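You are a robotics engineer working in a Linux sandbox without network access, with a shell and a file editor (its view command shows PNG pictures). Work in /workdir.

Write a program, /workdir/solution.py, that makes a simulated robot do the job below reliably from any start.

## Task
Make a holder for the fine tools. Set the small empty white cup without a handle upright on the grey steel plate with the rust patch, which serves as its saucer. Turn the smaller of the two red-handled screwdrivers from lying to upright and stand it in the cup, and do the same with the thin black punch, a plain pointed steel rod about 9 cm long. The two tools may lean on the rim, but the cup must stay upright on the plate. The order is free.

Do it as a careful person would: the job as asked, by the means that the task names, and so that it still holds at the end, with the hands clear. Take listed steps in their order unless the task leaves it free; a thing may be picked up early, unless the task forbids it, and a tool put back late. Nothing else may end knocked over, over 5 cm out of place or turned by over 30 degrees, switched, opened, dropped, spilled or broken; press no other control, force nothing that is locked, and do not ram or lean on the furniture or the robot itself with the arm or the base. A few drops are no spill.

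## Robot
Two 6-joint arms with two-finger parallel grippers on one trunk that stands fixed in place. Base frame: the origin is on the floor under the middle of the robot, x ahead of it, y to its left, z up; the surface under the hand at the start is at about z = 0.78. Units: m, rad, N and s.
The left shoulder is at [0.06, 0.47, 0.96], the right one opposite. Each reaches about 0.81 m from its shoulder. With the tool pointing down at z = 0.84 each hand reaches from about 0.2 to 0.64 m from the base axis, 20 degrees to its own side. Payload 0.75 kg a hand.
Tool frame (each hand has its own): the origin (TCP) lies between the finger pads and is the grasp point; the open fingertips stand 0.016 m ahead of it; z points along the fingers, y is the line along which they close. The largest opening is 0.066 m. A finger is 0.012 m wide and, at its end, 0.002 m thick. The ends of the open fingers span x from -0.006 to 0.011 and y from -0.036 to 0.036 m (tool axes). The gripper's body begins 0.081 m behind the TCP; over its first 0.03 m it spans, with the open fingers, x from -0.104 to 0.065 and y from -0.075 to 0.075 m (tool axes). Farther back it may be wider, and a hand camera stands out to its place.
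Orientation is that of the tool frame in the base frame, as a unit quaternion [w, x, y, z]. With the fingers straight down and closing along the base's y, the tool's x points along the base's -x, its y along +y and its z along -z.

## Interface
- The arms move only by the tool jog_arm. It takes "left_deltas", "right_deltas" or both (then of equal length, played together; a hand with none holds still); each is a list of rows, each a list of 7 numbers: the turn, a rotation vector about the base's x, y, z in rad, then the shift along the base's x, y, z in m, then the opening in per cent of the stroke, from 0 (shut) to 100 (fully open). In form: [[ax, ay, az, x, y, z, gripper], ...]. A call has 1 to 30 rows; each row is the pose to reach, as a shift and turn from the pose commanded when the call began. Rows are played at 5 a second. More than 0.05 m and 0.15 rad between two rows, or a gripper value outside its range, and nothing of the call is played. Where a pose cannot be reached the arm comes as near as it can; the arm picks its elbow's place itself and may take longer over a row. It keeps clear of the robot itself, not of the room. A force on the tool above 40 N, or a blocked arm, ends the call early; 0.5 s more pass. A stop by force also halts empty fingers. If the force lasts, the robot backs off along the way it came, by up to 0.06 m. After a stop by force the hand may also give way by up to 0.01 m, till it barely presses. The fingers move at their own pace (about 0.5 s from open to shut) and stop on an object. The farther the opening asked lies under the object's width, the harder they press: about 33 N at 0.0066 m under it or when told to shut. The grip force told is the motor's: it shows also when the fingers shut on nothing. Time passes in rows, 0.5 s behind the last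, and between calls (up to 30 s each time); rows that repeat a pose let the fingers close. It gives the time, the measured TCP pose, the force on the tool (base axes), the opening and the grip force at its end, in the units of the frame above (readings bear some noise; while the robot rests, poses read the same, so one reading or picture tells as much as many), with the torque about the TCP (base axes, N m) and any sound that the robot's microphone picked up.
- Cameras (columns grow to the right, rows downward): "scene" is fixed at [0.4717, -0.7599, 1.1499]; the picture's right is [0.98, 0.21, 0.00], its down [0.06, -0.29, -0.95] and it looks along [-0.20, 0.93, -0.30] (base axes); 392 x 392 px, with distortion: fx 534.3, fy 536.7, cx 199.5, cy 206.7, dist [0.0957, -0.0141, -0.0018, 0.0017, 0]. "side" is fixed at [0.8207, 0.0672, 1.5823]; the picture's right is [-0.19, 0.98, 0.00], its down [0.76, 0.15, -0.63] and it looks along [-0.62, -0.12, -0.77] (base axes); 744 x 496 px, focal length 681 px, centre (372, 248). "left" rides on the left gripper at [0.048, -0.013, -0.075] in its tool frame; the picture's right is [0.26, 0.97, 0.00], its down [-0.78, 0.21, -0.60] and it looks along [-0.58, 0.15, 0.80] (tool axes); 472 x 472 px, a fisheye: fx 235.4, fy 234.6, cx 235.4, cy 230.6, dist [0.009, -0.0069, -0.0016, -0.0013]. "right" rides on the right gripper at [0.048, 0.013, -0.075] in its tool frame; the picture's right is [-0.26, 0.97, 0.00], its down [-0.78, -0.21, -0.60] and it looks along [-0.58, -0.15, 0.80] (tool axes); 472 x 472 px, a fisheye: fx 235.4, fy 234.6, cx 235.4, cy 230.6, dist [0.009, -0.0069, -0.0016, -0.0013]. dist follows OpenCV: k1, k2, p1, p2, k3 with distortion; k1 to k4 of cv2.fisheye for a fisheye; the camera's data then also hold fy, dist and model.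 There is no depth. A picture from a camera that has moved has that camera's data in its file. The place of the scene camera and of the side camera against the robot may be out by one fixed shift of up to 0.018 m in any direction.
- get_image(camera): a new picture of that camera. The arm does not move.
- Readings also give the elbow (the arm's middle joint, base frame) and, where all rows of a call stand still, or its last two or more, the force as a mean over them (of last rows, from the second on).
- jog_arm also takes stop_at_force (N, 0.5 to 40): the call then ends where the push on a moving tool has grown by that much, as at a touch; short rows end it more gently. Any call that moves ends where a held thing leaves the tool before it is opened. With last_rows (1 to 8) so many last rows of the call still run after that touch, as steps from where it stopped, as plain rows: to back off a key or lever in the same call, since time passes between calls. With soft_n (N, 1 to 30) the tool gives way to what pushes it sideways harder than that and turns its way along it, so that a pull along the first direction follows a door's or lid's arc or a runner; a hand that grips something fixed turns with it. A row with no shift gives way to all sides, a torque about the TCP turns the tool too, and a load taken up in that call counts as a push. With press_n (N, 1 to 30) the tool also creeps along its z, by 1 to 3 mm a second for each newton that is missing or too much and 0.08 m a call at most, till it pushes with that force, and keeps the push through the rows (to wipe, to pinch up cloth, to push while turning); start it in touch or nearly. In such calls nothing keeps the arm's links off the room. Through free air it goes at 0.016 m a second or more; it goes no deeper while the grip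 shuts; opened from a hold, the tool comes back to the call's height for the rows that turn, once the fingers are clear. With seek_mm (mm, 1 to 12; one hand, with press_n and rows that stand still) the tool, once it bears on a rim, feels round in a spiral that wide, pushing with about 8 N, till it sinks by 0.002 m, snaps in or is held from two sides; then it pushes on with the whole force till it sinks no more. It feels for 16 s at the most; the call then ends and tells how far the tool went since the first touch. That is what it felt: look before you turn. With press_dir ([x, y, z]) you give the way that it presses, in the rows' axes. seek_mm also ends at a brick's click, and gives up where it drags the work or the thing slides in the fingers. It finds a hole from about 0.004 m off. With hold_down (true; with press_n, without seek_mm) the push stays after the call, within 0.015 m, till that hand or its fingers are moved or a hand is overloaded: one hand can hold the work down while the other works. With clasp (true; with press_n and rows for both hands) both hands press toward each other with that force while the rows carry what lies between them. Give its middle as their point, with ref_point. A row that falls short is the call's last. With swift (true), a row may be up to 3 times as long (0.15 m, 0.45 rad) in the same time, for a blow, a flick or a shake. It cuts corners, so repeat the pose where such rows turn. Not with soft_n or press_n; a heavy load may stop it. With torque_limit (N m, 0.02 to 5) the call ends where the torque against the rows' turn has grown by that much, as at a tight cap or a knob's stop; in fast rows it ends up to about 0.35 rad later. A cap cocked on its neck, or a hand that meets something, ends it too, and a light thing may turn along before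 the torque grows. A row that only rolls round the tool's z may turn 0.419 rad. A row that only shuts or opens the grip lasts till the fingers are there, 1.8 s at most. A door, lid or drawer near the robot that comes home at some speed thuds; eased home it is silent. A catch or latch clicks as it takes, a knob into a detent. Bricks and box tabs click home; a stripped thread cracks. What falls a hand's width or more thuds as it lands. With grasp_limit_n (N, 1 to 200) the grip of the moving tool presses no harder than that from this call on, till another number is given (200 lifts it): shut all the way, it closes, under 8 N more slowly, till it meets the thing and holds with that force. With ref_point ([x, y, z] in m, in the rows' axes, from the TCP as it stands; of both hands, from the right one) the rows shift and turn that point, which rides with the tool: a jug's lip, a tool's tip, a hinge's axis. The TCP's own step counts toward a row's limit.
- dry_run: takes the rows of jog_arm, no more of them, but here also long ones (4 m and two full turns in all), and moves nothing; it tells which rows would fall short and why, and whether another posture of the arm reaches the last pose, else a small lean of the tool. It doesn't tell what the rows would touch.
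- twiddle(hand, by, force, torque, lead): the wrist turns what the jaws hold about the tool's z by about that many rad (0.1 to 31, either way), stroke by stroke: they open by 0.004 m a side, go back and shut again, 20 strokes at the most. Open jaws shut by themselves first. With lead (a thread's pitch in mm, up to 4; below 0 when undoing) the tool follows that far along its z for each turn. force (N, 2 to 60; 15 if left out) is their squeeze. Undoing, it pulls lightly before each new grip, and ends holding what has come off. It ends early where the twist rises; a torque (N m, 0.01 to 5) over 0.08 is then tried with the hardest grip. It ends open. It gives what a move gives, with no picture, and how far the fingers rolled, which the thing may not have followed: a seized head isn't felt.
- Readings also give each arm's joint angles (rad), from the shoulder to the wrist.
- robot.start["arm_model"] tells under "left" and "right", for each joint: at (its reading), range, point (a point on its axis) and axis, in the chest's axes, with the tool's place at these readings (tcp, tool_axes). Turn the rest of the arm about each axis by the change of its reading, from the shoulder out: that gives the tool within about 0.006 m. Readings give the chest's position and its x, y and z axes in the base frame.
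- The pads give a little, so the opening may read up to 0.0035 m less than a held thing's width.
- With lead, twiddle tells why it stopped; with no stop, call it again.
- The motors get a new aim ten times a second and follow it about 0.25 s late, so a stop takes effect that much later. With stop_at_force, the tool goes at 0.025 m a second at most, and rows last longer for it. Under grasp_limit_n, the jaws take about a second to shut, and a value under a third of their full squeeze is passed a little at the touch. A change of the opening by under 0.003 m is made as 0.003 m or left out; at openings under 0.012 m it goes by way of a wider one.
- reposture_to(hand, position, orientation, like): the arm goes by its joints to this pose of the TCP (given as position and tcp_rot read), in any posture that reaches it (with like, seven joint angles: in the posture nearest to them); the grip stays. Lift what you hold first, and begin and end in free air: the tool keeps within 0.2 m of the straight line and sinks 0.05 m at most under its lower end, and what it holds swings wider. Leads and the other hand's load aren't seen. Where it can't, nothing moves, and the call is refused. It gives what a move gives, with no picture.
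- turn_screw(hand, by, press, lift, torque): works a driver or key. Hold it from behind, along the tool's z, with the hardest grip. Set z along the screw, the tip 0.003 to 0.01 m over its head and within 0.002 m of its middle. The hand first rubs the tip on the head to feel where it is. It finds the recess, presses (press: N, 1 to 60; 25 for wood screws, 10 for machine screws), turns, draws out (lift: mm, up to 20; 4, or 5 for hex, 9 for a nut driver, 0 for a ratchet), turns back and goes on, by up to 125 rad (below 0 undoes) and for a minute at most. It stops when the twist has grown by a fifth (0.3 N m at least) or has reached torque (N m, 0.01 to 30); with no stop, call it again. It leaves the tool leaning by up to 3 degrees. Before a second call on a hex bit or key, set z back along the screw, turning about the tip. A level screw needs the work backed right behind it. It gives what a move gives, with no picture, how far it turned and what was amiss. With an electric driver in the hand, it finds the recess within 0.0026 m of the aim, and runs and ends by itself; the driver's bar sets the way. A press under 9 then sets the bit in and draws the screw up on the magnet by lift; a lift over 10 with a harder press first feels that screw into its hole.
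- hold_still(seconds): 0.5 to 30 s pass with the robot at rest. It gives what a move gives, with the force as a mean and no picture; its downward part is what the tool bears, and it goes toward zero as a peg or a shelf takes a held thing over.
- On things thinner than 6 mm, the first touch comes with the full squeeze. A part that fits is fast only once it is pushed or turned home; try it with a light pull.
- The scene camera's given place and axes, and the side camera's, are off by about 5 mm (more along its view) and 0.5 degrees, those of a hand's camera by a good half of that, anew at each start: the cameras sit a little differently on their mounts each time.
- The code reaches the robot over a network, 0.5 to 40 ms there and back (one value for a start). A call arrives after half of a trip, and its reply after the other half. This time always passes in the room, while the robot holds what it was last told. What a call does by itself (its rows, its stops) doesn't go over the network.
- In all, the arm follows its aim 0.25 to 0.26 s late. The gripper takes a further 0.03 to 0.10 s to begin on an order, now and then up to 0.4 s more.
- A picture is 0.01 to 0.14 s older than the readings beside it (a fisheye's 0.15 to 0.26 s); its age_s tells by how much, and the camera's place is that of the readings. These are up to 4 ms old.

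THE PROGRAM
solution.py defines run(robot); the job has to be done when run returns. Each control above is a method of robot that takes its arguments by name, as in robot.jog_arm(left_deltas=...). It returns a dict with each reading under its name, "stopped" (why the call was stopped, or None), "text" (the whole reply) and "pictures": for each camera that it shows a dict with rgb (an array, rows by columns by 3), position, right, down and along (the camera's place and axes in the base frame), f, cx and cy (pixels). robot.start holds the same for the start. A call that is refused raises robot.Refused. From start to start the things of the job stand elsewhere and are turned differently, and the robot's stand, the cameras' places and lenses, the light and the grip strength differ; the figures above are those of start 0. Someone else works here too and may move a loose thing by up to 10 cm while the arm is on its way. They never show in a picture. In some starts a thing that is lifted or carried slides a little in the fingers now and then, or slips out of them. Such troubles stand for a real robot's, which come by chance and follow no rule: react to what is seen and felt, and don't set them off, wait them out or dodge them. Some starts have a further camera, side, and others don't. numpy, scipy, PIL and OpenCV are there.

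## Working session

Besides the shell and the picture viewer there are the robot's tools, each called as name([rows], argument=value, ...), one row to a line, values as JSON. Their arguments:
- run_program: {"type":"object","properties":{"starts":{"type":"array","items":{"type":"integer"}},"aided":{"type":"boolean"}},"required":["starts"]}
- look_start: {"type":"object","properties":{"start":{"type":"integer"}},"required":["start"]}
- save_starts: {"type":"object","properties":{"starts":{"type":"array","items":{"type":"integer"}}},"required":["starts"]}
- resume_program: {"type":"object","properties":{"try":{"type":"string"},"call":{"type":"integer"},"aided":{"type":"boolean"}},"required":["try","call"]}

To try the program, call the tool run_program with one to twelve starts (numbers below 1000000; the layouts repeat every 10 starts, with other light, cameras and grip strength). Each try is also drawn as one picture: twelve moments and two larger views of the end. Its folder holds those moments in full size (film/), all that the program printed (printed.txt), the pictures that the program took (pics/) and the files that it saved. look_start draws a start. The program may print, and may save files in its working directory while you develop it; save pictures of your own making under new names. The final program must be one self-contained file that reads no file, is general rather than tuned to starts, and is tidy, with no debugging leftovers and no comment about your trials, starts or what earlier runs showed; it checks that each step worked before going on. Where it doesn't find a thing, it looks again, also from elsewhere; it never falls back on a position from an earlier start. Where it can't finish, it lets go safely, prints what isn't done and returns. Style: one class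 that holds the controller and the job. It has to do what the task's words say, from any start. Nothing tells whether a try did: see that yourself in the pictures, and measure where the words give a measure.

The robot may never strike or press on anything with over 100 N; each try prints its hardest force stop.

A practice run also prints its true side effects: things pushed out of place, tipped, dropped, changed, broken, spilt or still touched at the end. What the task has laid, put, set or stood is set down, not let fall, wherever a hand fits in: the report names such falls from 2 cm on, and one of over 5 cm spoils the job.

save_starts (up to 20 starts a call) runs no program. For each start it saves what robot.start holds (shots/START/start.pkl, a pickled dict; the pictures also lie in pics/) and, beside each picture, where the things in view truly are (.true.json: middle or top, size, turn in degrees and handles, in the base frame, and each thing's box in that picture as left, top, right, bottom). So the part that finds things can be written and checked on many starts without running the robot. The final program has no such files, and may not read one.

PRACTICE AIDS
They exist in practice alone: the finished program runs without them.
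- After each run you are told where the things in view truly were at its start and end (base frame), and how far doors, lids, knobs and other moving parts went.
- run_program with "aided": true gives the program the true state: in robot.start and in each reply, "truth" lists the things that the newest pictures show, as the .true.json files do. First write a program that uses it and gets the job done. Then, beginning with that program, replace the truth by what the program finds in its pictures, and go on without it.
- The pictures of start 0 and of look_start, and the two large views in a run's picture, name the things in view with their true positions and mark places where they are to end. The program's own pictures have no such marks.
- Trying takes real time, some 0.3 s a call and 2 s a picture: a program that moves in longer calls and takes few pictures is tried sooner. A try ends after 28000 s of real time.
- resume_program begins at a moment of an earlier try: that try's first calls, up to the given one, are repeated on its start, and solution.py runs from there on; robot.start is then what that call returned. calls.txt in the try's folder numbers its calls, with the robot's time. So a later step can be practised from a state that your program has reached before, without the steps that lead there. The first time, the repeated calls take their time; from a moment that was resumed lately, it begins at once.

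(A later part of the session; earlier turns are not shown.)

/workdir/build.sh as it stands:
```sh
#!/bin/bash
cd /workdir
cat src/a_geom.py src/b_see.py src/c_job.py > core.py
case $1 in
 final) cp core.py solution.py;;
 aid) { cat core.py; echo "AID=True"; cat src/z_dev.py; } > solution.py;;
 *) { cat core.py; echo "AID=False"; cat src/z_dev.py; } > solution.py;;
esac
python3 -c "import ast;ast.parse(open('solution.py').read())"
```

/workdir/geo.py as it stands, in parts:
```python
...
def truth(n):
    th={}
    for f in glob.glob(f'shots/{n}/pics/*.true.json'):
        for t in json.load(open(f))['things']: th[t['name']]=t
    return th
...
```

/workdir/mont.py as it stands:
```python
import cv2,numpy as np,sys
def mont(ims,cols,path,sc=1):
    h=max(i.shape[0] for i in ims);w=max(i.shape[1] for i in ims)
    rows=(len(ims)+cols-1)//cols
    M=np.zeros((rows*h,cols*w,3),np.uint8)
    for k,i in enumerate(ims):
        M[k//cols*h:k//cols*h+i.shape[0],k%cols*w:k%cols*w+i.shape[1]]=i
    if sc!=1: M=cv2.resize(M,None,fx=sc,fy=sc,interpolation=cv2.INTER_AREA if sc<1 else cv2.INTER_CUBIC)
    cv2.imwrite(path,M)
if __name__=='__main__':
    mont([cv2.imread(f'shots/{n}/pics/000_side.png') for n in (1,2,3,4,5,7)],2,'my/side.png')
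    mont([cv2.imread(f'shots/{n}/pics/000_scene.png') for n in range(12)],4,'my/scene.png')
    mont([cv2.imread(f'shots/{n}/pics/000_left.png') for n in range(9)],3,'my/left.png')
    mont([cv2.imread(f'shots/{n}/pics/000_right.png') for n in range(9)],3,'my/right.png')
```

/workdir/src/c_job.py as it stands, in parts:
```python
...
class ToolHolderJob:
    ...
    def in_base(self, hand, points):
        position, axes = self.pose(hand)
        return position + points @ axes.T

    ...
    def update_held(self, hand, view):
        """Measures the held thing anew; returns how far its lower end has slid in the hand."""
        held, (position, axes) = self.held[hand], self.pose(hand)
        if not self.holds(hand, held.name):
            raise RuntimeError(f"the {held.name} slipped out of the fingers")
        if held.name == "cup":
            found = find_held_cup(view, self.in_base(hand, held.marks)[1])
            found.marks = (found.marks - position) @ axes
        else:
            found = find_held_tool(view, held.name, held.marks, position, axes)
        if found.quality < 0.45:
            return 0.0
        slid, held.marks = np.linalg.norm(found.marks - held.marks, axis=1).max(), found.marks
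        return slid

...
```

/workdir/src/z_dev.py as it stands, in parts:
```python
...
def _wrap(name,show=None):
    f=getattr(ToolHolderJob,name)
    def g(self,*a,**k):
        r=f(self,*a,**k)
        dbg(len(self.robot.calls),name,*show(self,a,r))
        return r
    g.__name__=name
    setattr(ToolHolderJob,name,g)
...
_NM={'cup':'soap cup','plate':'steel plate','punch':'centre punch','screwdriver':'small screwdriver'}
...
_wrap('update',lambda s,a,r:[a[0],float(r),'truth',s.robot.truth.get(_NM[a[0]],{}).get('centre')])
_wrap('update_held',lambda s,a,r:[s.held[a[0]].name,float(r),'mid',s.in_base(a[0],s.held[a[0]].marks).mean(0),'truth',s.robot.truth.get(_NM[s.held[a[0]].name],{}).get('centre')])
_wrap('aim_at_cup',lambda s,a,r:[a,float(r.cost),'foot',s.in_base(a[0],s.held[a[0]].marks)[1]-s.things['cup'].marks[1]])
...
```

```bash
cd /workdir && cut -c1-190 runs/006_start0/dbg.txt
```

```text
1 travel right [ 0.27 -0.4   1.1 ] err [-3.6  2.1  0.5] [-0.2 -0.3  0. ] F [9.4, 4.3, 6.1] t 2.4
2 travel left [0.4  0.3  1.04] err [-0.8 -1.3 -1.6] [-0.  -0.3 -0.2] F [14.0, -8.8, 5.7] t 5.3
3 look ('left',) ties 0 dz 0.0 op 0.0659
4 travel left [0.38 0.16 0.99] err [ 2.9 -1.3 -2.6] [ 0.4 -0.1  0.3] F [-13.5, 15.2, -5.8] t 9.3
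5 look ('left',) ties 0 dz 0.0 op 0.0659
6 travel left [0.4  0.08 0.98] err [ 1.1  3.  -4. ] [0.4 0.3 0.2] F [12.8, -15.5, 1.1] t 12.5
7 look ('left',) ties 0 dz 0.0 op 0.0659
8 travel left [0.36 0.05 0.98] err [-1.4  0.4  3.2] [ 0.   0.2 -0.2] F [-14.0, 19.1, -7.5] t 15.1
9 look ('left',) ties 0 dz 0.0 op 0.0659
10 travel left [0.27 0.4  1.1 ] err [-1.8  0.1  0.6] [-0.1 -1.2 -0.2] F [9.8, -4.9, 7.2] t 19.1
11 travel right [ 0.4  -0.3   1.04] err [ 3.9 -4.1 -6.7] [-0.4  0.5  0.1] F [-11.8, -6.6, -5.7] t 21.6
12 look ('right',) ties 0 dz 0.0 op 0.0659
13 travel right [ 0.38 -0.16  0.99] err [-0.5  0.  -1.5] [-0.4 -0.1 -0.3] F [-12.8, -14.4, -5.7] t 25.6
14 look ('right',) ties 0 dz 0.0 op 0.0659
15 travel right [ 0.4  -0.08  0.98] err [ 4.  -0.7 -1.4] [-0.3  0.3 -0.3] F [13.4, 15.2, 1.4] t 28.8
16 look ('right',) ties 0 dz 0.0 op 0.0659
17 travel right [ 0.36 -0.05  0.98] err [-0.5  0.5 -0.1] [0.2 0.1 0.4] F [-12.0, -17.2, -5.3] t 31.4
18 look ('right',) ties 0 dz 0.0 op 0.0659
      find_cup [0.0] (0.57, [[0.3398, 0.336, 0.78], [0.3398, 0.336, 0.85]])
      find_cup [0.0] (0.33, [[0.5876, 0.2618, 0.7886], [0.5879, 0.2618, 0.8586]])
      find_cup [0.0] (0.35, [[0.5038, 0.1761, 0.789], [0.5039, 0.1747, 0.859]])
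      find_cup [0.0] (0.54, [[0.3012, 0.3718, 0.7801], [0.2995, 0.368, 0.85]])
      find_cup [0.0] (0.9, [[0.4635, -0.2367, 0.78], [0.4635, -0.2367, 0.85]])
      find_cup [0.0] (0.93, [[0.4633, -0.2367, 0.78], [0.4633, -0.2367, 0.85]])
      find_cup [0.0] (0.71, [[0.463, -0.2368, 0.78], [0.463, -0.2368, 0.85]])
      find_cup [0.0] (0.48, [[0.2147, -0.0325, 0.7914], [0.2359, -0.0287, 0.858]])
      find_plate [0.0] None
      find_plate [0.0] (0.88, [[0.4633, -0.073, 0.788]])
      find_plate [0.0] (0.88, [[0.4638, -0.0735, 0.788]])
      find_plate [0.0] None
      find_plate [0.0] (0.74, [[0.4618, -0.0684, 0.788]])
      find_plate [0.0] (0.95, [[0.4635, -0.0709, 0.788]])
      find_plate [0.0] (0.94, [[0.4638, -0.0715, 0.788]])
      find_plate [0.0] (0.94, [[0.4642, -0.0709, 0.788]])
      find_lying_tool ['punch', 0.0] (0.72, [[0.3168, -0.0046, 0.7835], [0.3883, -0.0526, 0.7835]])
      find_lying_tool ['punch', 0.0] (0.93, [[0.3084, 0.0009, 0.7835], [0.3802, -0.0465, 0.7835]])
      find_lying_tool ['punch', 0.0] (0.93, [[0.3116, -0.0008, 0.7835], [0.3833, -0.0483, 0.7835]])
      find_lying_tool ['punch', 0.0] (0.91, [[0.3168, -0.0038, 0.7835], [0.3882, -0.0518, 0.7835]])
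      find_lying_tool ['punch', 0.0] (0.93, [[0.3161, -0.0018, 0.7835], [0.3875, -0.0498, 0.7835]])
      find_lying_tool ['punch', 0.0] (0.86, [[0.3176, -0.0041, 0.7835], [0.3892, -0.0517, 0.7835]])
      find_lying_tool ['punch', 0.0] (0.89, [[0.3195, -0.0047, 0.7835], [0.3905, -0.0533, 0.7835]])
      find_lying_tool ['punch', 0.0] (0.94, [[0.3163, -0.0035, 0.7835], [0.3879, -0.0511, 0.7835]])
      find_lying_tool ['screwdriver', 0.0] (0.93, [[0.3548, 0.2274, 0.786], [0.407, 0.2983, 0.786]])
      find_lying_tool ['screwdriver', 0.0] (0.95, [[0.356, 0.2275, 0.786], [0.4079, 0.2985, 0.786]])
      find_lying_tool ['screwdriver', 0.0] (0.77, [[0.3917, 0.1849, 0.786], [0.3597, 0.103, 0.786]])
      find_lying_tool ['screwdriver', 0.0] (0.96, [[0.3556, 0.2269, 0.786], [0.4075, 0.298, 0.786]])
      find_lying_tool ['screwdriver', 0.0] None
      find_lying_tool ['screwdriver', 0.0] (0.56, [[0.3662, 0.1907, 0.786], [0.343, 0.1059, 0.786]])
      find_lying_tool ['screwdriver', 0.0] (0.52, [[0.3866, 0.1797, 0.786], [0.3494, 0.1, 0.786]])
      find_lying_tool ['screwdriver', 0.0] (0.95, [[0.3557, 0.2271, 0.786], [0.4069, 0.2987, 0.786]])
18 survey 43 0.2675 [0.2 0.4 0.  2.5 2.6 0.1] [ 0.8  0.3 -0.7  1.  -1.1  5.4] {'cup': ([0.463, -0.237, 0.815], 0.93), 'plate': ([0.464, -0.072, 0.788], 0.94), 'punch': ([0.352, -0.027, 0.784
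19 travel right [ 0.46  -0.257  0.938] err [3.1 0.6 0.4] [ 0.5 -0.1 -0.2] F [2.3, 2.4, 6.2] t 45.4
20 look ('right',) ties 46 dz 0.4 op 0.0659
      find_cup [0.15] (0.96, [[0.4645, -0.2368, 0.78], [0.4645, -0.2368, 0.85]])
20 update cup 0.0012 truth [0.462, -0.246, 0.815]
      find_plate [0.15] None
      find_plate [0.015] (0.11, [[0.4735, -0.0825, 0.788]])
20 update plate inf truth [0.465, -0.08, 0.784]
21 travel right [ 0.471 -0.091  0.876] err [-0.9  0.7 -0.1] [-0.   0.4  0.2] F [0.7, 0.2, 3.7] t 50.5
22 look ('right',) ties 49 dz -0.3 op 0.0659
      find_plate [0.15] (0.97, [[0.4641, -0.0705, 0.788]])
22 update plate 0.0011 truth [0.465, -0.08, 0.784]
22 inspect ['cup', 'punch', 'screwdriver']
23 travel right [ 0.465 -0.237  0.892] err [-1.7 -1.   0.6] [-0.5 -0.2 -0. ] F [2.7, 1.8, 5.9] t 56.2
24 look ('right',) ties 52 dz -0.5 op 0.0659
      find_cup [0.15] (0.95, [[0.4644, -0.2354, 0.7803], [0.4644, -0.2354, 0.8503]])
24 update cup 0.0015 truth [0.46, -0.183, 0.815]
26 move right [ 0.464 -0.235  0.872] err [-0.5 -1.   0.2] [-0.1 -0.3 -0.3] F [3.2, 1.0, 6.3] t 59.1
27 look ('right',) ties 55 dz -0.3 op 0.0659
      find_cup [0.15] (0.1, [[0.5386, -0.1398, 0.78], [0.5393, -0.1409, 0.85]])
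      find_cup [0.015] None
27 update cup inf truth [0.459, -0.177, 0.815]
29 travel right [ 0.485 -0.238  0.938] err [-0.   1.1 -0.7] [ 0.  -0.1  0.5] F [-15.5, -8.3, -3.1] t 62.9
30 look ('right',) ties 58 dz -0.6 op 0.0659
      find_cup [0.15] (0.95, [[0.4591, -0.1689, 0.7806], [0.4591, -0.1689, 0.8506]])
30 update cup 0.0667 truth [0.459, -0.177, 0.815]
31 travel right [ 0.463 -0.182  1.016] err [-2.5  0.2  0.3] [ 0.1 -0.  -0.2] F [-15.4, -11.9, -6.8] t 65.4
32 look ('right',) ties 61 dz -0.6 op 0.0659
      find_cup [0.15] (0.92, [[0.4595, -0.169, 0.78], [0.4595, -0.169, 0.85]])
32 update cup 0.0008 truth [0.459, -0.177, 0.815]
33 travel right [ 0.46  -0.169  0.892] err [-0.6 -0.5 -0.1] [-0.3  0.1 -0.2] F [4.1, 1.3, 6.2] t 68.0
34 look ('right',) ties 64 dz -0.8 op 0.0659
      find_cup [0.15] (0.96, [[0.4588, -0.1688, 0.7803], [0.4588, -0.1688, 0.8503]])
34 update cup 0.0007 truth [0.459, -0.177, 0.815]
36 move right [ 0.459 -0.169  0.872] err [ 1.3  1.2 -0.5] [0.  0.1 0.1] F [1.8, 2.9, 5.2] t 70.9
37 look ('right',) ties 67 dz -0.7 op 0.0659
      find_cup [0.15] (0.95, [[0.4586, -0.1692, 0.7802], [0.4586, -0.1692, 0.8502]])
37 update cup 0.0005 truth [0.459, -0.177, 0.815]
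38 move right [ 0.459 -0.169  0.872] err [ 0.6  0.4 -1.4] [ 0.  -0.   0.2] F [15.2, 11.9, -2.0] t 72.5
38 approach cup ('right', 12, -15) 0.344
39 move right [ 0.459 -0.169  0.832] err [-0.2  0.9  0.2] [0.3 0.1 0.2] F [2.6, 0.9, 6.1] t 74.8
40 look ('right',) ties 70 dz -0.9 op 0.0659
      find_cup [0.15] (0.89, [[0.4581, -0.169, 0.781], [0.4581, -0.169, 0.851]])
40 update cup 0.001 truth [0.459, -0.177, 0.815]
41 grip ('right', 0.0) 0.0526 33.0
42 move right [ 0.459 -0.169  0.852] err [-0.1  0.3 -2.3] [-0.2  0.3  0. ] F [-1.1, -0.8, -9.7] t 78.7
43 look ('right',) ties 73 dz -1.0 op 0.0526
      find_held_cup [] (0.83, [[0.4572, -0.1694, 0.7994], [0.4572, -0.1677, 0.8694]])
43 update_held cup 0.0021 mid [ 0.4572 -0.1686  0.8344] truth [0.459, -0.177, 0.833]
44 travel right [ 0.465 -0.07   0.851] err [ 1.1 -0.1  0.5] [ 0.1  0.2 -0.1] F [-10.7, -10.3, 1.3] t 82.3
45 look ('right',) ties 76 dz -1.3 op 0.0526
      find_held_cup [] (0.92, [[0.4666, -0.0701, 0.8002], [0.467, -0.0701, 0.8702]])
45 update_held cup 0.0027 mid [ 0.4668 -0.0701  0.8352] truth [0.469, -0.078, 0.835]
      find_plate [0.15] (0.98, [[0.4629, -0.0712, 0.788]])
45 update plate 0.0014 truth [0.465, -0.08, 0.784]
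46 move right [ 0.462 -0.071  0.838] err [2.2 0.8 2.3] [-0.1  0.1 -0.1] F [9.6, 7.9, 9.1] t 84.8
47 grip ('right', 0.066) 0.0655 0.1
50 travel right [ 0.485 -0.074  0.946] err [0.1 0.4 3.9] [ 0.3 -0.7  0.2] F [-21.6, -19.8, -6.5] t 92.2
51 look ('right',) ties 79 dz -1.4 op 0.0655
      find_cup [0.15] (0.92, [[0.4651, -0.07, 0.7883], [0.4651, -0.07, 0.8583]])
51 update cup 0.0005 truth [0.467, -0.079, 0.823]
      find_plate [0.15] (0.92, [[0.4626, -0.0712, 0.788]])
51 update plate 0.0003 truth [0.465, -0.08, 0.784]
51 inspect ['punch', 'screwdriver']
53 travel right [ 0.321 -0.006  0.847] err [ 1.8 -0.5 -1.4] [ 0.3 -0.6 -0.1] F [-4.7, -10.6, 1.9] t 100.4
54 look ('right',) ties 82 dz -1.5 op 0.0655
      find_lying_tool ['punch', 0.15] (0.97, [[0.3154, -0.0036, 0.7835], [0.387, -0.0512, 0.7835]])
54 update punch 0.0009 truth [0.355, -0.034, 0.783]
56 move right [ 0.32  -0.006  0.813] err [-0.6  1.   0.9] [ 0.4 -0.1  0. ] F [-1.4, -4.0, 4.7] t 104.5
57 look ('right',) ties 85 dz -1.5 op 0.0207
      find_lying_tool ['punch', 0.15] (0.97, [[0.3145, -0.0027, 0.7835], [0.3861, -0.0503, 0.7835]])
57 update punch 0.0013 truth [0.355, -0.034, 0.783]
57 approach punch ('right', 1, 10) 1.0819
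58 move right [ 0.319 -0.006  0.803] err [ 0.5 -0.4  0.9] [ 0.1 -0.2 -0.1] F [0.6, -0.5, 4.8] t 106.7
59 move right [ 0.319 -0.006  0.795] err [-0.  -0.6  1.9] [-0.  -0.2 -0.1] F [-3.5, -8.9, 7.1] t 108.0
60 move right [ 0.319 -0.006  0.792] err [ 0.1 -0.5  4.4] [ 0. -0.  0.] F [-5.6, -9.2, 9.8] t 109.2
61 touch_down right [ 0.319 -0.006  0.797] err [-0.4 -0.5 -0.1] [-0.1 -0.1 -0.1] F [5.5, 8.0, -3.3] t 110.1
62 grip ('right', 0.0) 0.0055 32.7
63 look ('right',) ties 88 dz -1.5 op 0.0055
      find_lying_tool ['punch', 0.15] (0.98, [[0.3153, -0.0039, 0.7835], [0.3868, -0.0517, 0.7835]])
63 update punch 0.0015 truth [0.355, -0.035, 0.784]
65 look ('right',) ties 91 dz -1.6 op 0.0055
      find_held_tool ['punch'] (0.97, [[-0.0063, -0.0002, 0.0126], [0.0784, -0.0002, 0.0278]])
65 update_held punch 0.0001 mid [ 0.3485 -0.031   0.8125] truth [0.352, -0.038, 0.813]
66 travel right [ 0.502 -0.123  0.948] err [ 0.1 -0.   3.8] [-0.2  0.2  0.6] F [15.6, 10.8, -1.5] t 120.0
67 look ('right',) ties 94 dz -1.8 op 0.0055
      find_held_tool ['punch'] (0.86, [[-0.0008, -0.0002, 0.0135], [0.081, -0.0002, 0.0401]])
67 update_held punch 0.0125 mid [ 0.4932 -0.1384  0.9072] truth [0.493, -0.148, 0.914]
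      find_cup [0.15] (0.78, [[0.4646, -0.0702, 0.7871], [0.4646, -0.0702, 0.8571]])
67 update cup 0.0013 truth [0.467, -0.079, 0.823]
68 travel right [ 0.463 -0.069  0.965] err [-1.9 -0.2 -0.3] [ 0.6  1.4 -0.3] F [0.6, 2.5, 5.2] t 126.4
69 look ('right',) ties 97 dz -1.7 op 0.0055
      find_held_tool ['punch'] (0.87, [[0.0003, -0.0002, 0.0139], [0.0819, -0.0002, 0.0411]])
69 update_held punch 0.0014 mid [ 0.4643 -0.0701  0.916 ] truth [0.462, -0.077, 0.922]
69 aim_at_cup ('right', 'punch') 0.8186 foot [-0.0082  0.0025  0.0166]
70 move right [ 0.463 -0.069  0.883] err [-0.5  1.2 -0.3] [ 0.1  0.3 -0.2] F [1.0, 2.9, 3.7] t 131.3
71 look ('right',) ties 100 dz -1.9 op 0.0055
      find_cup [0.012] (0.76, [[0.465, -0.0703, 0.788], [0.465, -0.07, 0.858]])
72 grip ('right', 0.021) 0.0215 0.1
73 move right [ 0.437 -0.062  0.918] err [ 0.2  0.4 -3.5] [-0.3  0.5  0.1] F [9.1, 17.4, -6.0] t 136.2
75 travel right [ 0.48  -0.083  0.945] err [ 0.7 -4.2  5.1] [-0.3 -0.7 -0.5] F [16.6, 15.3, 5.7] t 140.6
76 look ('right',) ties 103 dz -2.0 op 0.0659
      find_cup [0.15] (0.93, [[0.466, -0.0702, 0.788], [0.466, -0.0702, 0.858]])
76 update cup 0.0016 truth [0.468, -0.079, 0.823]
      find_standing_tool ['punch'] (0.85, [[0.4915, -0.0761, 0.8714], [0.4602, -0.0657, 0.792]])
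      find_plate [0.15] (0.94, [[0.4623, -0.0712, 0.788]])
76 update plate 0.0003 truth [0.465, -0.08, 0.784]
76 inspect ['screwdriver']
77 travel right [ 0.27 -0.4   1.1 ] err [-2.9 -1.   2.5] [-0.4 -1.2  0.1] F [9.7, 4.1, 6.5] t 146.0
78 travel left [0.358 0.23  0.847] err [ 0.2  2.7 -2.5] [ 0.  -0.   0.6] F [2.6, -1.8, 7.6] t 151.6
79 look ('left',) ties 106 dz -1.9 op 0.0659
      find_lying_tool ['screwdriver', 0.15] (0.93, [[0.3564, 0.2277, 0.786], [0.4083, 0.2988, 0.786]])
79 update screwdriver 0.0005 truth [0.389, 0.256, 0.786]
81 move left [0.358 0.231 0.813] err [ 1.3 -0.8 -0.5] [0.1 0.1 0. ] F [2.5, -1.6, 5.5] t 155.3
82 look ('left',) ties 109 dz -1.7 op 0.0261
      find_lying_tool ['screwdriver', 0.15] (0.94, [[0.3563, 0.2275, 0.786], [0.4089, 0.298, 0.786]])
82 update screwdriver 0.001 truth [0.389, 0.256, 0.786]
82 approach screwdriver ('left', 1, 20) 4.6813
83 move left [0.358 0.23  0.803] err [ 0.4 -0.3  0. ] [0.2 0.4 0.3] F [2.0, -2.4, 6.1] t 157.6
84 move left [0.358 0.23  0.795] err [ 0.1 -0.1  0.2] [ 0.1 -0.3 -0.4] F [3.7, -4.0, 7.1] t 158.9
85 move left [0.358 0.23  0.793] err [ 0.4 -0.2  2.6] [ 0.2 -0.1 -0.1] F [-11.1, 12.6, 9.2] t 159.9
86 touch_down left [0.358 0.23  0.797] err [ 0.5  0.  -1.6] [ 0.2 -0.  -0.3] F [-0.4, -0.7, -7.7] t 160.8
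87 grip ('left', 0.0) 0.0105 33.1
88 look ('left',) ties 112 dz -1.6 op 0.0105
      find_lying_tool ['screwdriver', 0.15] (0.95, [[0.3582, 0.2278, 0.786], [0.4108, 0.2984, 0.786]])
88 update screwdriver 0.002 truth [0.391, 0.255, 0.787]
90 look ('left',) ties 115 dz -1.5 op 0.0105
      find_held_tool ['screwdriver'] (0.87, [[-0.0075, -0.0002, 0.0075], [0.0749, -0.0006, 0.0383]])
90 update_held screwdriver 0.0017 mid [0.3836 0.2631 0.8204] truth [0.39, 0.257, 0.821]
91 travel left [ 0.496 -0.013  0.947] err [-0.5 -0.6 -4.5] [ 0.8  0.1 -0.4] F [3.4, -5.6, 6.4] t 173.0
92 look ('left',) ties 118 dz -1.3 op 0.0105
      find_held_tool ['screwdriver'] (0.74, [[-0.0076, -0.0002, 0.0077], [0.0757, -0.0006, 0.0361]])
92 update_held screwdriver 0.0023 mid [ 0.4854 -0.      0.908 ] truth [0.488, -0.01, 0.906]
      find_cup [0.15] (0.87, [[0.4662, -0.0701, 0.7864], [0.4669, -0.0697, 0.8564]])
92 update cup 0.0019 truth [0.468, -0.079, 0.823]
93 travel left [ 0.454 -0.078  0.968] err [ 0.8  0.8 -0.5] [0.3 0.3 0.5] F [0.8, -2.9, 5.7] t 178.6
94 look ('left',) ties 120 dz -1.0 op 0.0105
      find_held_tool ['screwdriver'] (0.6, [[-0.0157, -0.0002, 0.0033], [0.0648, -0.0005, 0.0389]])
94 update_held screwdriver 0.0113 mid [ 0.4643 -0.0805  0.9378] truth [0.462, -0.089, 0.926]
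95 travel left [ 0.453 -0.078  0.96 ] err [ 1.8  0.9 -1.8] [0.  0.2 0.2] F [-1.1, -2.0, 5.7] t 181.8
96 move left [ 0.453 -0.078  0.96 ] err [ 0.4  1.6 -6.4] [ 0.4  0.2 -0.1] F [7.7, -12.3, -6.5] t 182.7
97 move left [ 0.453 -0.078  0.96 ] err [-0.  -1.1 -0.2] [-0.1  0.1 -0.1] F [1.2, 1.1, -7.1] t 183.8
98 look ('left',) ties 123 dz -1.1 op 0.0105
      find_held_tool ['screwdriver'] (0.45, [[-0.0166, -0.0002, -0.0004], [0.0578, -0.0005, 0.0467]])
98 update_held screwdriver 0.0 mid [ 0.4599 -0.0818  0.9278] truth [0.457, -0.09, 0.916]
98 aim_at_cup ('left', 'screwdriver') 4.7448 foot [-0.01   -0.0112  0.0276]
>>> stand_tool: the left arm fell short
>>> free_hands: the left arm fell short
102 travel left [0.365 0.057 0.827] err [ 0.6  0.8 15.6] [ 1.2 -0.5  0.8] F [1.6, -2.2, 6.5] t 200.2
103 move left [0.365 0.057 0.797] err [-0.6  3.   4.4] [1.4 0.1 1.3] F [2.8, -2.4, 5.4] t 202.9
104 grip ('left', 0.026000000000000002) 0.0265 0.1
107 travel left [0.27 0.4  1.1 ] err [ 0.3 -4.2  9.3] [-2.3 -0.8 -0.6] F [6.4, -2.2, 0.2] t 212.2
108 travel right [ 0.487 -0.073  0.944] err [  2.1  -3.  -11.1] [-0.8  0.6 -0. ] F [-20.0, -18.6, -4.1] t 216.5
109 look ('right',) ties 126 dz -1.1 op 0.0659
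      find_cup [0.15] (0.91, [[0.4609, -0.0734, 0.7887], [0.4602, -0.0731, 0.8587]])
109 update cup 0.0079 truth [0.462, -0.082, 0.823]
      find_standing_tool ['screwdriver'] (-0.36, [[0.4626, -0.09, 0.8787], [0.4812, -0.0871, 0.7927]])
      find_standing_tool ['punch'] (0.84, [[0.483, -0.085, 0.8698], [0.4489, -0.0677, 0.7927]])
110 travel right [ 0.439 -0.112  1.039] err [ 0.1 -0.8 -3.4] [-0.5  0.3 -0.1] F [15.8, 16.8, 5.2] t 220.3
111 look ('right',) ties 129 dz -1.3 op 0.0659
      find_cup [0.15] (0.84, [[0.46, -0.0737, 0.788], [0.4596, -0.0737, 0.858]])
111 update cup 0.0012 truth [0.462, -0.082, 0.823]
      find_standing_tool ['screwdriver'] (-0.43, [[0.4485, -0.097, 0.8753], [0.4701, -0.0787, 0.792]])
      find_plate [0.15] (0.92, [[0.463, -0.072, 0.788]])
111 update plate 0.0011 truth [0.465, -0.08, 0.784]
111 inspect ['screwdriver']
112 travel right [0.37  0.03  0.879] err [-0.4 -2.1  1.5] [-0.   0.2  0.1] F [-10.7, -18.0, 0.6] t 225.2
113 look ('right',) ties 132 dz -1.4 op 0.0659
      find_lying_tool ['screwdriver', 0.15] (0.92, [[0.3644, 0.0613, 0.786], [0.3222, -0.0159, 0.786]])
113 update screwdriver 0.0138 truth [0.347, 0.017, 0.786]
114 travel right [ 0.27 -0.4   1.1 ] err [-1.  -0.6  3.9] [ 0.5 -1.3  0.1] F [9.9, 4.5, 6.6] t 231.4
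115 travel left [0.363 0.058 0.847] err [-3.2  4.  -1.6] [ 1.4 -0.5  0.3] F [3.1, -3.6, 5.6] t 236.3
116 look ('left',) ties 135 dz -1.5 op 0.0659
      find_lying_tool ['screwdriver', 0.15] (0.9, [[0.3647, 0.0612, 0.786], [0.3222, -0.0159, 0.786]])
116 update screwdriver 0.0003 truth [0.347, 0.017, 0.786]
118 move left [0.363 0.058 0.813] err [-1.2 -0.   1. ] [ 1.  -0.2  0.6] F [-11.4, 11.3, 3.9] t 240.4
119 look ('left',) ties 138 dz -1.6 op 0.0261
      find_lying_tool ['screwdriver', 0.15] (0.9, [[0.365, 0.0603, 0.786], [0.3225, -0.0168, 0.786]])
119 update screwdriver 0.0009 truth [0.347, 0.017, 0.786]
119 approach screwdriver ('left', 1, 20) 5.0422
120 move left [0.363 0.057 0.803] err [0.3 2.9 0.9] [1.1 0.1 1.4] F [1.7, -1.9, 5.5] t 243.2
121 move left [0.363 0.057 0.803] err [-0.1  3.7 -1.4] [1.1 0.2 1.2] F [-4.5, 4.0, 3.8] t 244.3
122 move left [0.363 0.057 0.803] err [ 0.3  3.1 -1.6] [0.8 0.3 1.1] F [-11.2, 11.0, 4.1] t 245.4
123 move left [0.363 0.057 0.803] err [ 2.5  1.6 -0.2] [0.6 0.1 1.2] F [-12.1, 12.0, 2.9] t 246.6
124 move left [0.363 0.057 0.803] err [ 2.6  1.9 -0.6] [0.7 0.1 1.5] F [1.1, -1.4, 4.7] t 247.7
125 move left [0.363 0.057 0.795] err [0.4 4.5 2.3] [0.9 0.4 1.5] F [3.0, 0.2, 11.7] t 249.0
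126 touch_down left [0.363 0.057 0.797] err [0.2 4.6 0.6] [1.3 0.6 2.3] F [-1.2, -0.8, -4.5] t 249.9
127 grip ('left', 0.0) 0.0105 33.0
128 look ('left',) ties 141 dz -1.6 op 0.0105
      find_lying_tool ['screwdriver', 0.15] (0.91, [[0.3637, 0.0614, 0.786], [0.3226, -0.0164, 0.786]])
128 update screwdriver 0.0017 truth [0.347, 0.017, 0.786]
130 look ('left',) ties 144 dz -1.6 op 0.0105
      find_held_tool ['screwdriver'] (0.85, [[-0.002, -0.0001, 0.012], [0.0809, 0.0022, 0.0412]])
130 update_held screwdriver 0.0007 mid [0.3435 0.0271 0.8123] truth [0.348, 0.022, 0.813]
131 travel left [ 0.458 -0.009  0.947] err [ 1.6 -1.1 -5.1] [-0.6  0.7 -0.6] F [-12.5, 20.2, -2.8] t 260.7
132 look ('left',) ties 147 dz -1.9 op 0.0105
      find_held_tool ['screwdriver'] (0.71, [[-0.0009, -0.0, 0.0123], [0.0811, 0.0022, 0.0442]])
132 update_held screwdriver 0.003 mid [ 0.4446 -0.0028  0.8956] truth [0.444, -0.012, 0.901]
      find_cup [0.15] (0.91, [[0.4619, -0.0742, 0.7882], [0.4624, -0.0736, 0.8582]])
132 update cup 0.0028 truth [0.462, -0.082, 0.823]
133 travel left [ 0.45  -0.055  0.977] err [-1.6  2.1 -5.5] [ 0.8  0.5 -0.6] F [-0.4, -3.1, 5.8] t 266.0
134 move left [ 0.45  -0.055  0.977] err [-0.1  0.5 -3.2] [ 0.2  0.5 -0.2] F [-7.5, 16.3, 2.8] t 267.1
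135 move left [ 0.45  -0.055  0.977] err [ 1.1  0.5 -1.4] [-0.   0.4  0.2] F [-7.1, 17.6, 1.8] t 268.1
136 look ('left',) ties 150 dz -1.7 op 0.0105
      find_held_tool ['screwdriver'] (0.67, [[0.0026, 0.0001, 0.0147], [0.0731, 0.0023, 0.0674]])
136 update_held screwdriver 0.0245 mid [ 0.4775 -0.0649  0.927 ] truth [0.46, -0.068, 0.932]
137 travel left [ 0.451 -0.056  0.984] err [-1.1 -1.1 -1.7] [0.1 0.2 0.2] F [-0.4, -0.1, 4.8] t 271.9
138 move left [ 0.451 -0.056  0.984] err [-0.7 -0.8 -1.6] [0.1 0.2 0.2] F [5.0, -11.5, -4.1] t 272.8
139 look ('left',) ties 153 dz -1.8 op 0.0105
      find_held_tool ['screwdriver'] (0.4, [[0.0015, 0.0003, 0.0229], [0.0167, 0.0025, 0.1095]])
139 update_held screwdriver 0.0 mid [ 0.4637 -0.0613  0.9284] truth [0.449, -0.065, 0.938]
139 aim_at_cup ('left', 'screwdriver') 4.6728 foot [0.0045 0.0123 0.0263]
140 move left [ 0.451 -0.056  0.892] err [ 2.   0.3 27.3] [-1.3 -2.  -0.4] F [-0.7, -1.7, 15.7] t 278.6
141 look ('left',) ties 156 dz -2.0 op 0.0105
      find_cup [0.012] (0.79, [[0.4641, -0.0772, 0.7882], [0.4648, -0.0751, 0.8581]])
142 grip ('left', 0.026000000000000002) 0.0265 0.1
143 move left [ 0.428 -0.046  0.928] err [ -0.1   2.1 -13. ] [0.5 1.5 0.5] F [9.2, -16.7, -7.9] t 284.0
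145 travel left [0.27 0.4  1.1 ] err [ 0.8  1.  14.3] [-0.8 -1.4  0.7] F [8.9, -4.5, 4.3] t 290.1
146 travel right [ 0.483 -0.072  0.946] err [ 2.6  0.4 -7.9] [-0.7  0.6 -0.3] F [-19.8, -19.0, -4.5] t 294.5
147 look ('right',) ties 159 dz -2.0 op 0.0659
      find_cup [0.15] (0.87, [[0.4646, -0.0775, 0.7892], [0.4646, -0.0779, 0.8592]])
147 update cup 0.0049 truth [0.465, -0.086, 0.823]
      find_standing_tool ['screwdriver'] (0.71, [[0.454, -0.0647, 0.88], [0.4663, -0.0569, 0.7932]])
      find_standing_tool ['punch'] (0.77, [[0.4866, -0.0911, 0.8709], [0.4546, -0.073, 0.7932]])
      find_plate [0.15] (0.92, [[0.4638, -0.072, 0.788]])
147 update plate 0.0007 truth [0.465, -0.08, 0.784]
147 inspect []
148 travel right [ 0.27 -0.4   1.1 ] err [-2.9 -0.3  1.9] [ 0.5 -0.9  0.1] F [10.2, 4.3, 6.8] t 300.5
>>> Done: the cup is on the plate and both tools stand in it.
cpu 52.953
```

View /workdir/runs/006_start0/film.png

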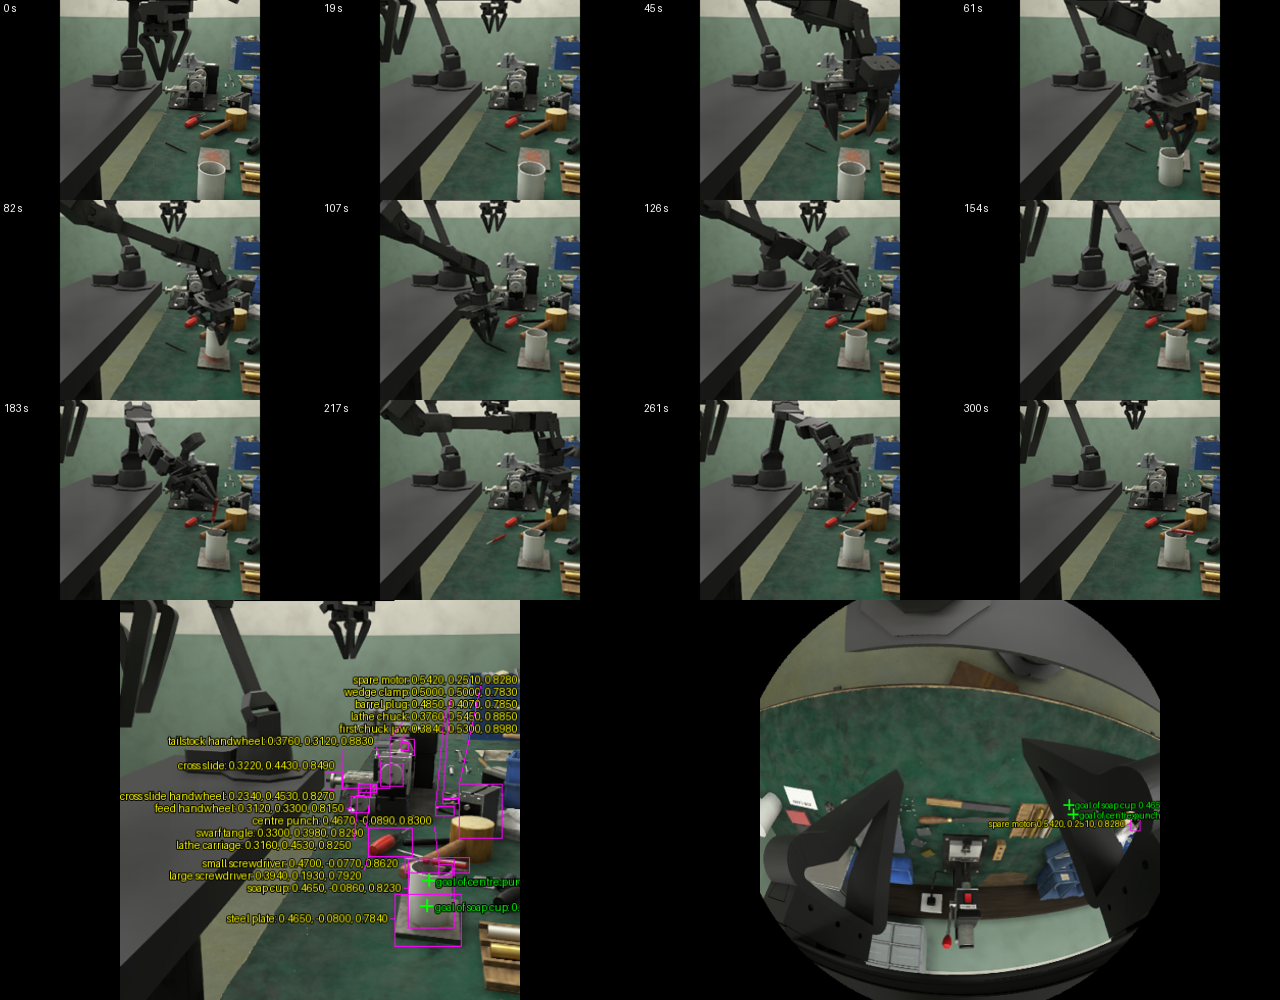

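```bash
cd /workdir && cat show.py har.py && python3 show.py 006_start0 65,67,69,90,92,94,98,130,132,136,139,141 4 0.8
```

```text
import pickle,sys,cv2,numpy as np
from mont import mont
def load(run): return pickle.load(open(f'runs/{run}/rec.pkl','rb'))
if __name__=='__main__':
    st,calls,cal=load(sys.argv[1])
    want=[int(x) for x in sys.argv[2].split(',')] if len(sys.argv)>2 and sys.argv[2]!='all' else None
    ims=[]
    for i,(n,k,o) in enumerate(calls,1):
        if n=='get_image' and (want is None or i in want):
            im=np.ascontiguousarray(o['pictures'][k['camera']]['rgb'][...,::-1])
            cv2.putText(im,f'{i} {k["camera"]}',(3,15),0,0.55,(0,255,255),1); ims.append(im)
    mont(ims,int(sys.argv[3]) if len(sys.argv)>3 else 3,'my/v.png',float(sys.argv[4]) if len(sys.argv)>4 else 1)
import pickle,numpy as np,cv2,glob,time,os
from core import *
from mont import mont
np.set_printoptions(precision=4,suppress=True,linewidth=200)
NAMES={'cup':'soap cup','plate':'steel plate','punch':'centre punch','screwdriver':'small screwdriver'}
def views(run,only=None):
    st,calls,cal=pickle.load(open(f'runs/{run}/rec.pkl','rb'))
    rd=st; out=[]; tr={t['name']:t for t in st.get('truth',[])}
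    for i,(n,k,o) in enumerate(calls,1):
        for t in o.get('truth',[]): tr[t['name']]=t
        if n=='jog_arm': rd=o
        if n!='get_image' or k['camera'] not in HANDS or (only and i not in only): continue
        v=make_view(o['pictures'][k['camera']],k['camera'],rd)
        v.position,v.axes=camera_pose(v,cal); v.call=i; v.run=run
        v.truth={a:tr[b] for a,b in NAMES.items() if b in tr}; v.shown={a for a,b in NAMES.items() if b in [t['name'] for t in o.get('truth',[])]}
        p,R=corrected(v.hand,v.q,hand_errors(cal,v.hand)[0],*forward(v.hand,v.q)); v.tcp=p-cal[-1]*UP; v.tool=R
        out.append(v)
    return out
def draw(v,pts,col=(0,255,255),im=None,sc=1):
    if im is None:
        im=np.ascontiguousarray(v.rgb[...,::-1])
        if sc!=1: im=cv2.resize(im,None,fx=sc,fy=sc,interpolation=cv2.INTER_CUBIC)
    for u in to_pixels(v,np.reshape(pts,(-1,3))): cv2.circle(im,tuple(np.round((u+0.5)*sc-0.5).astype(int)),0 if sc==1 else 1,col,-1)
    return im

def front(run):
    return float([l for l in open(f'runs/{run}/dbg.txt') if ' survey ' in l][0].split()[3])+0.003
```

View /workdir/my/v.png

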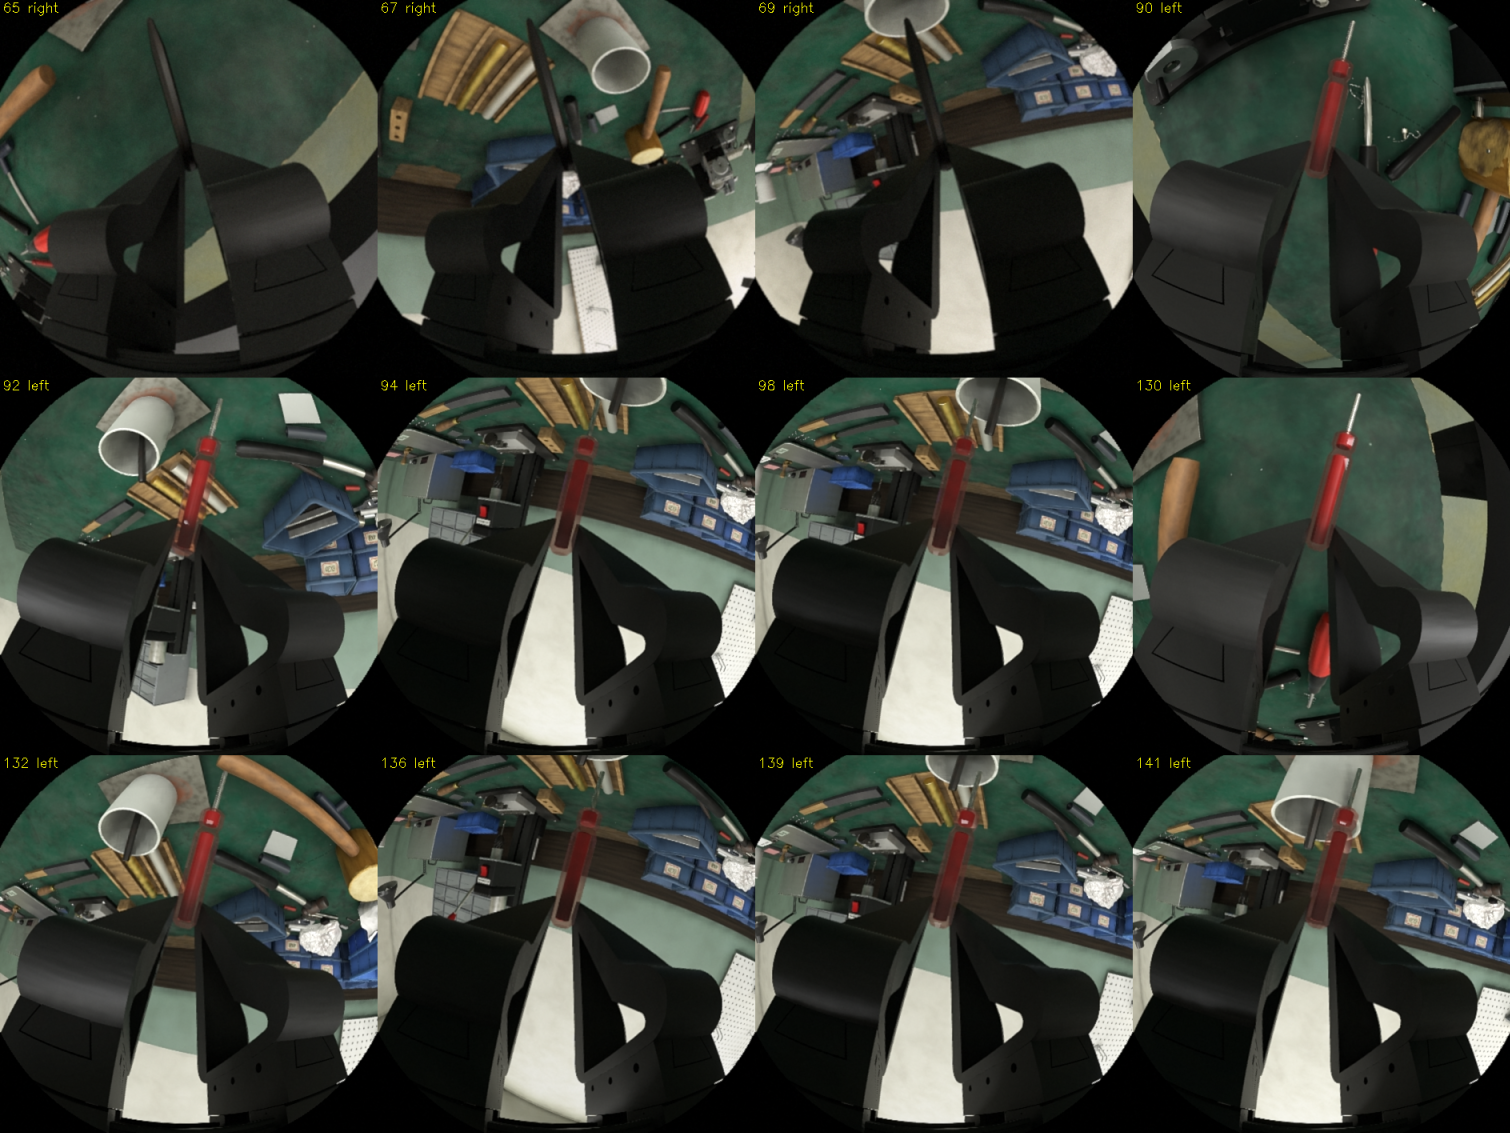

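```bash
cd /workdir && python3 - <<'E'
s=open('src/c_job.py').read()
s=s.replace("""        if found.quality < 0.45:
            return 0.0
""","""        if found.quality < 0.45 or held.name != "cup":
            return 0.0
""")
open('src/c_job.py','w').write(s)
s=open('src/z_dev.py').read()
s=s.replace("""_wrap('update_held',lambda s,a,r:[s.held[a[0]].name,float(r),'mid',s.in_base(a[0],s.held[a[0]].marks).mean(0),'truth',s.robot.truth.get(_NM[s.held[a[0]].name],{}).get('centre')])""",
"""def _held(s,a,r):
    h=s.held[a[0]]; t=s.robot.truth.get(_NM[h.name],{}).get('centre'); m=s.in_base(a[0],h.marks).mean(0)
    return [h.name,float(r),'mid',m,'truth',t,'d',t and (1000*(np.array(t)-m)).round(1)]
_wrap('update_held',_held)""")
open('src/z_dev.py','w').write(s)
E
./build.sh dev
```

```text
(no output)
```

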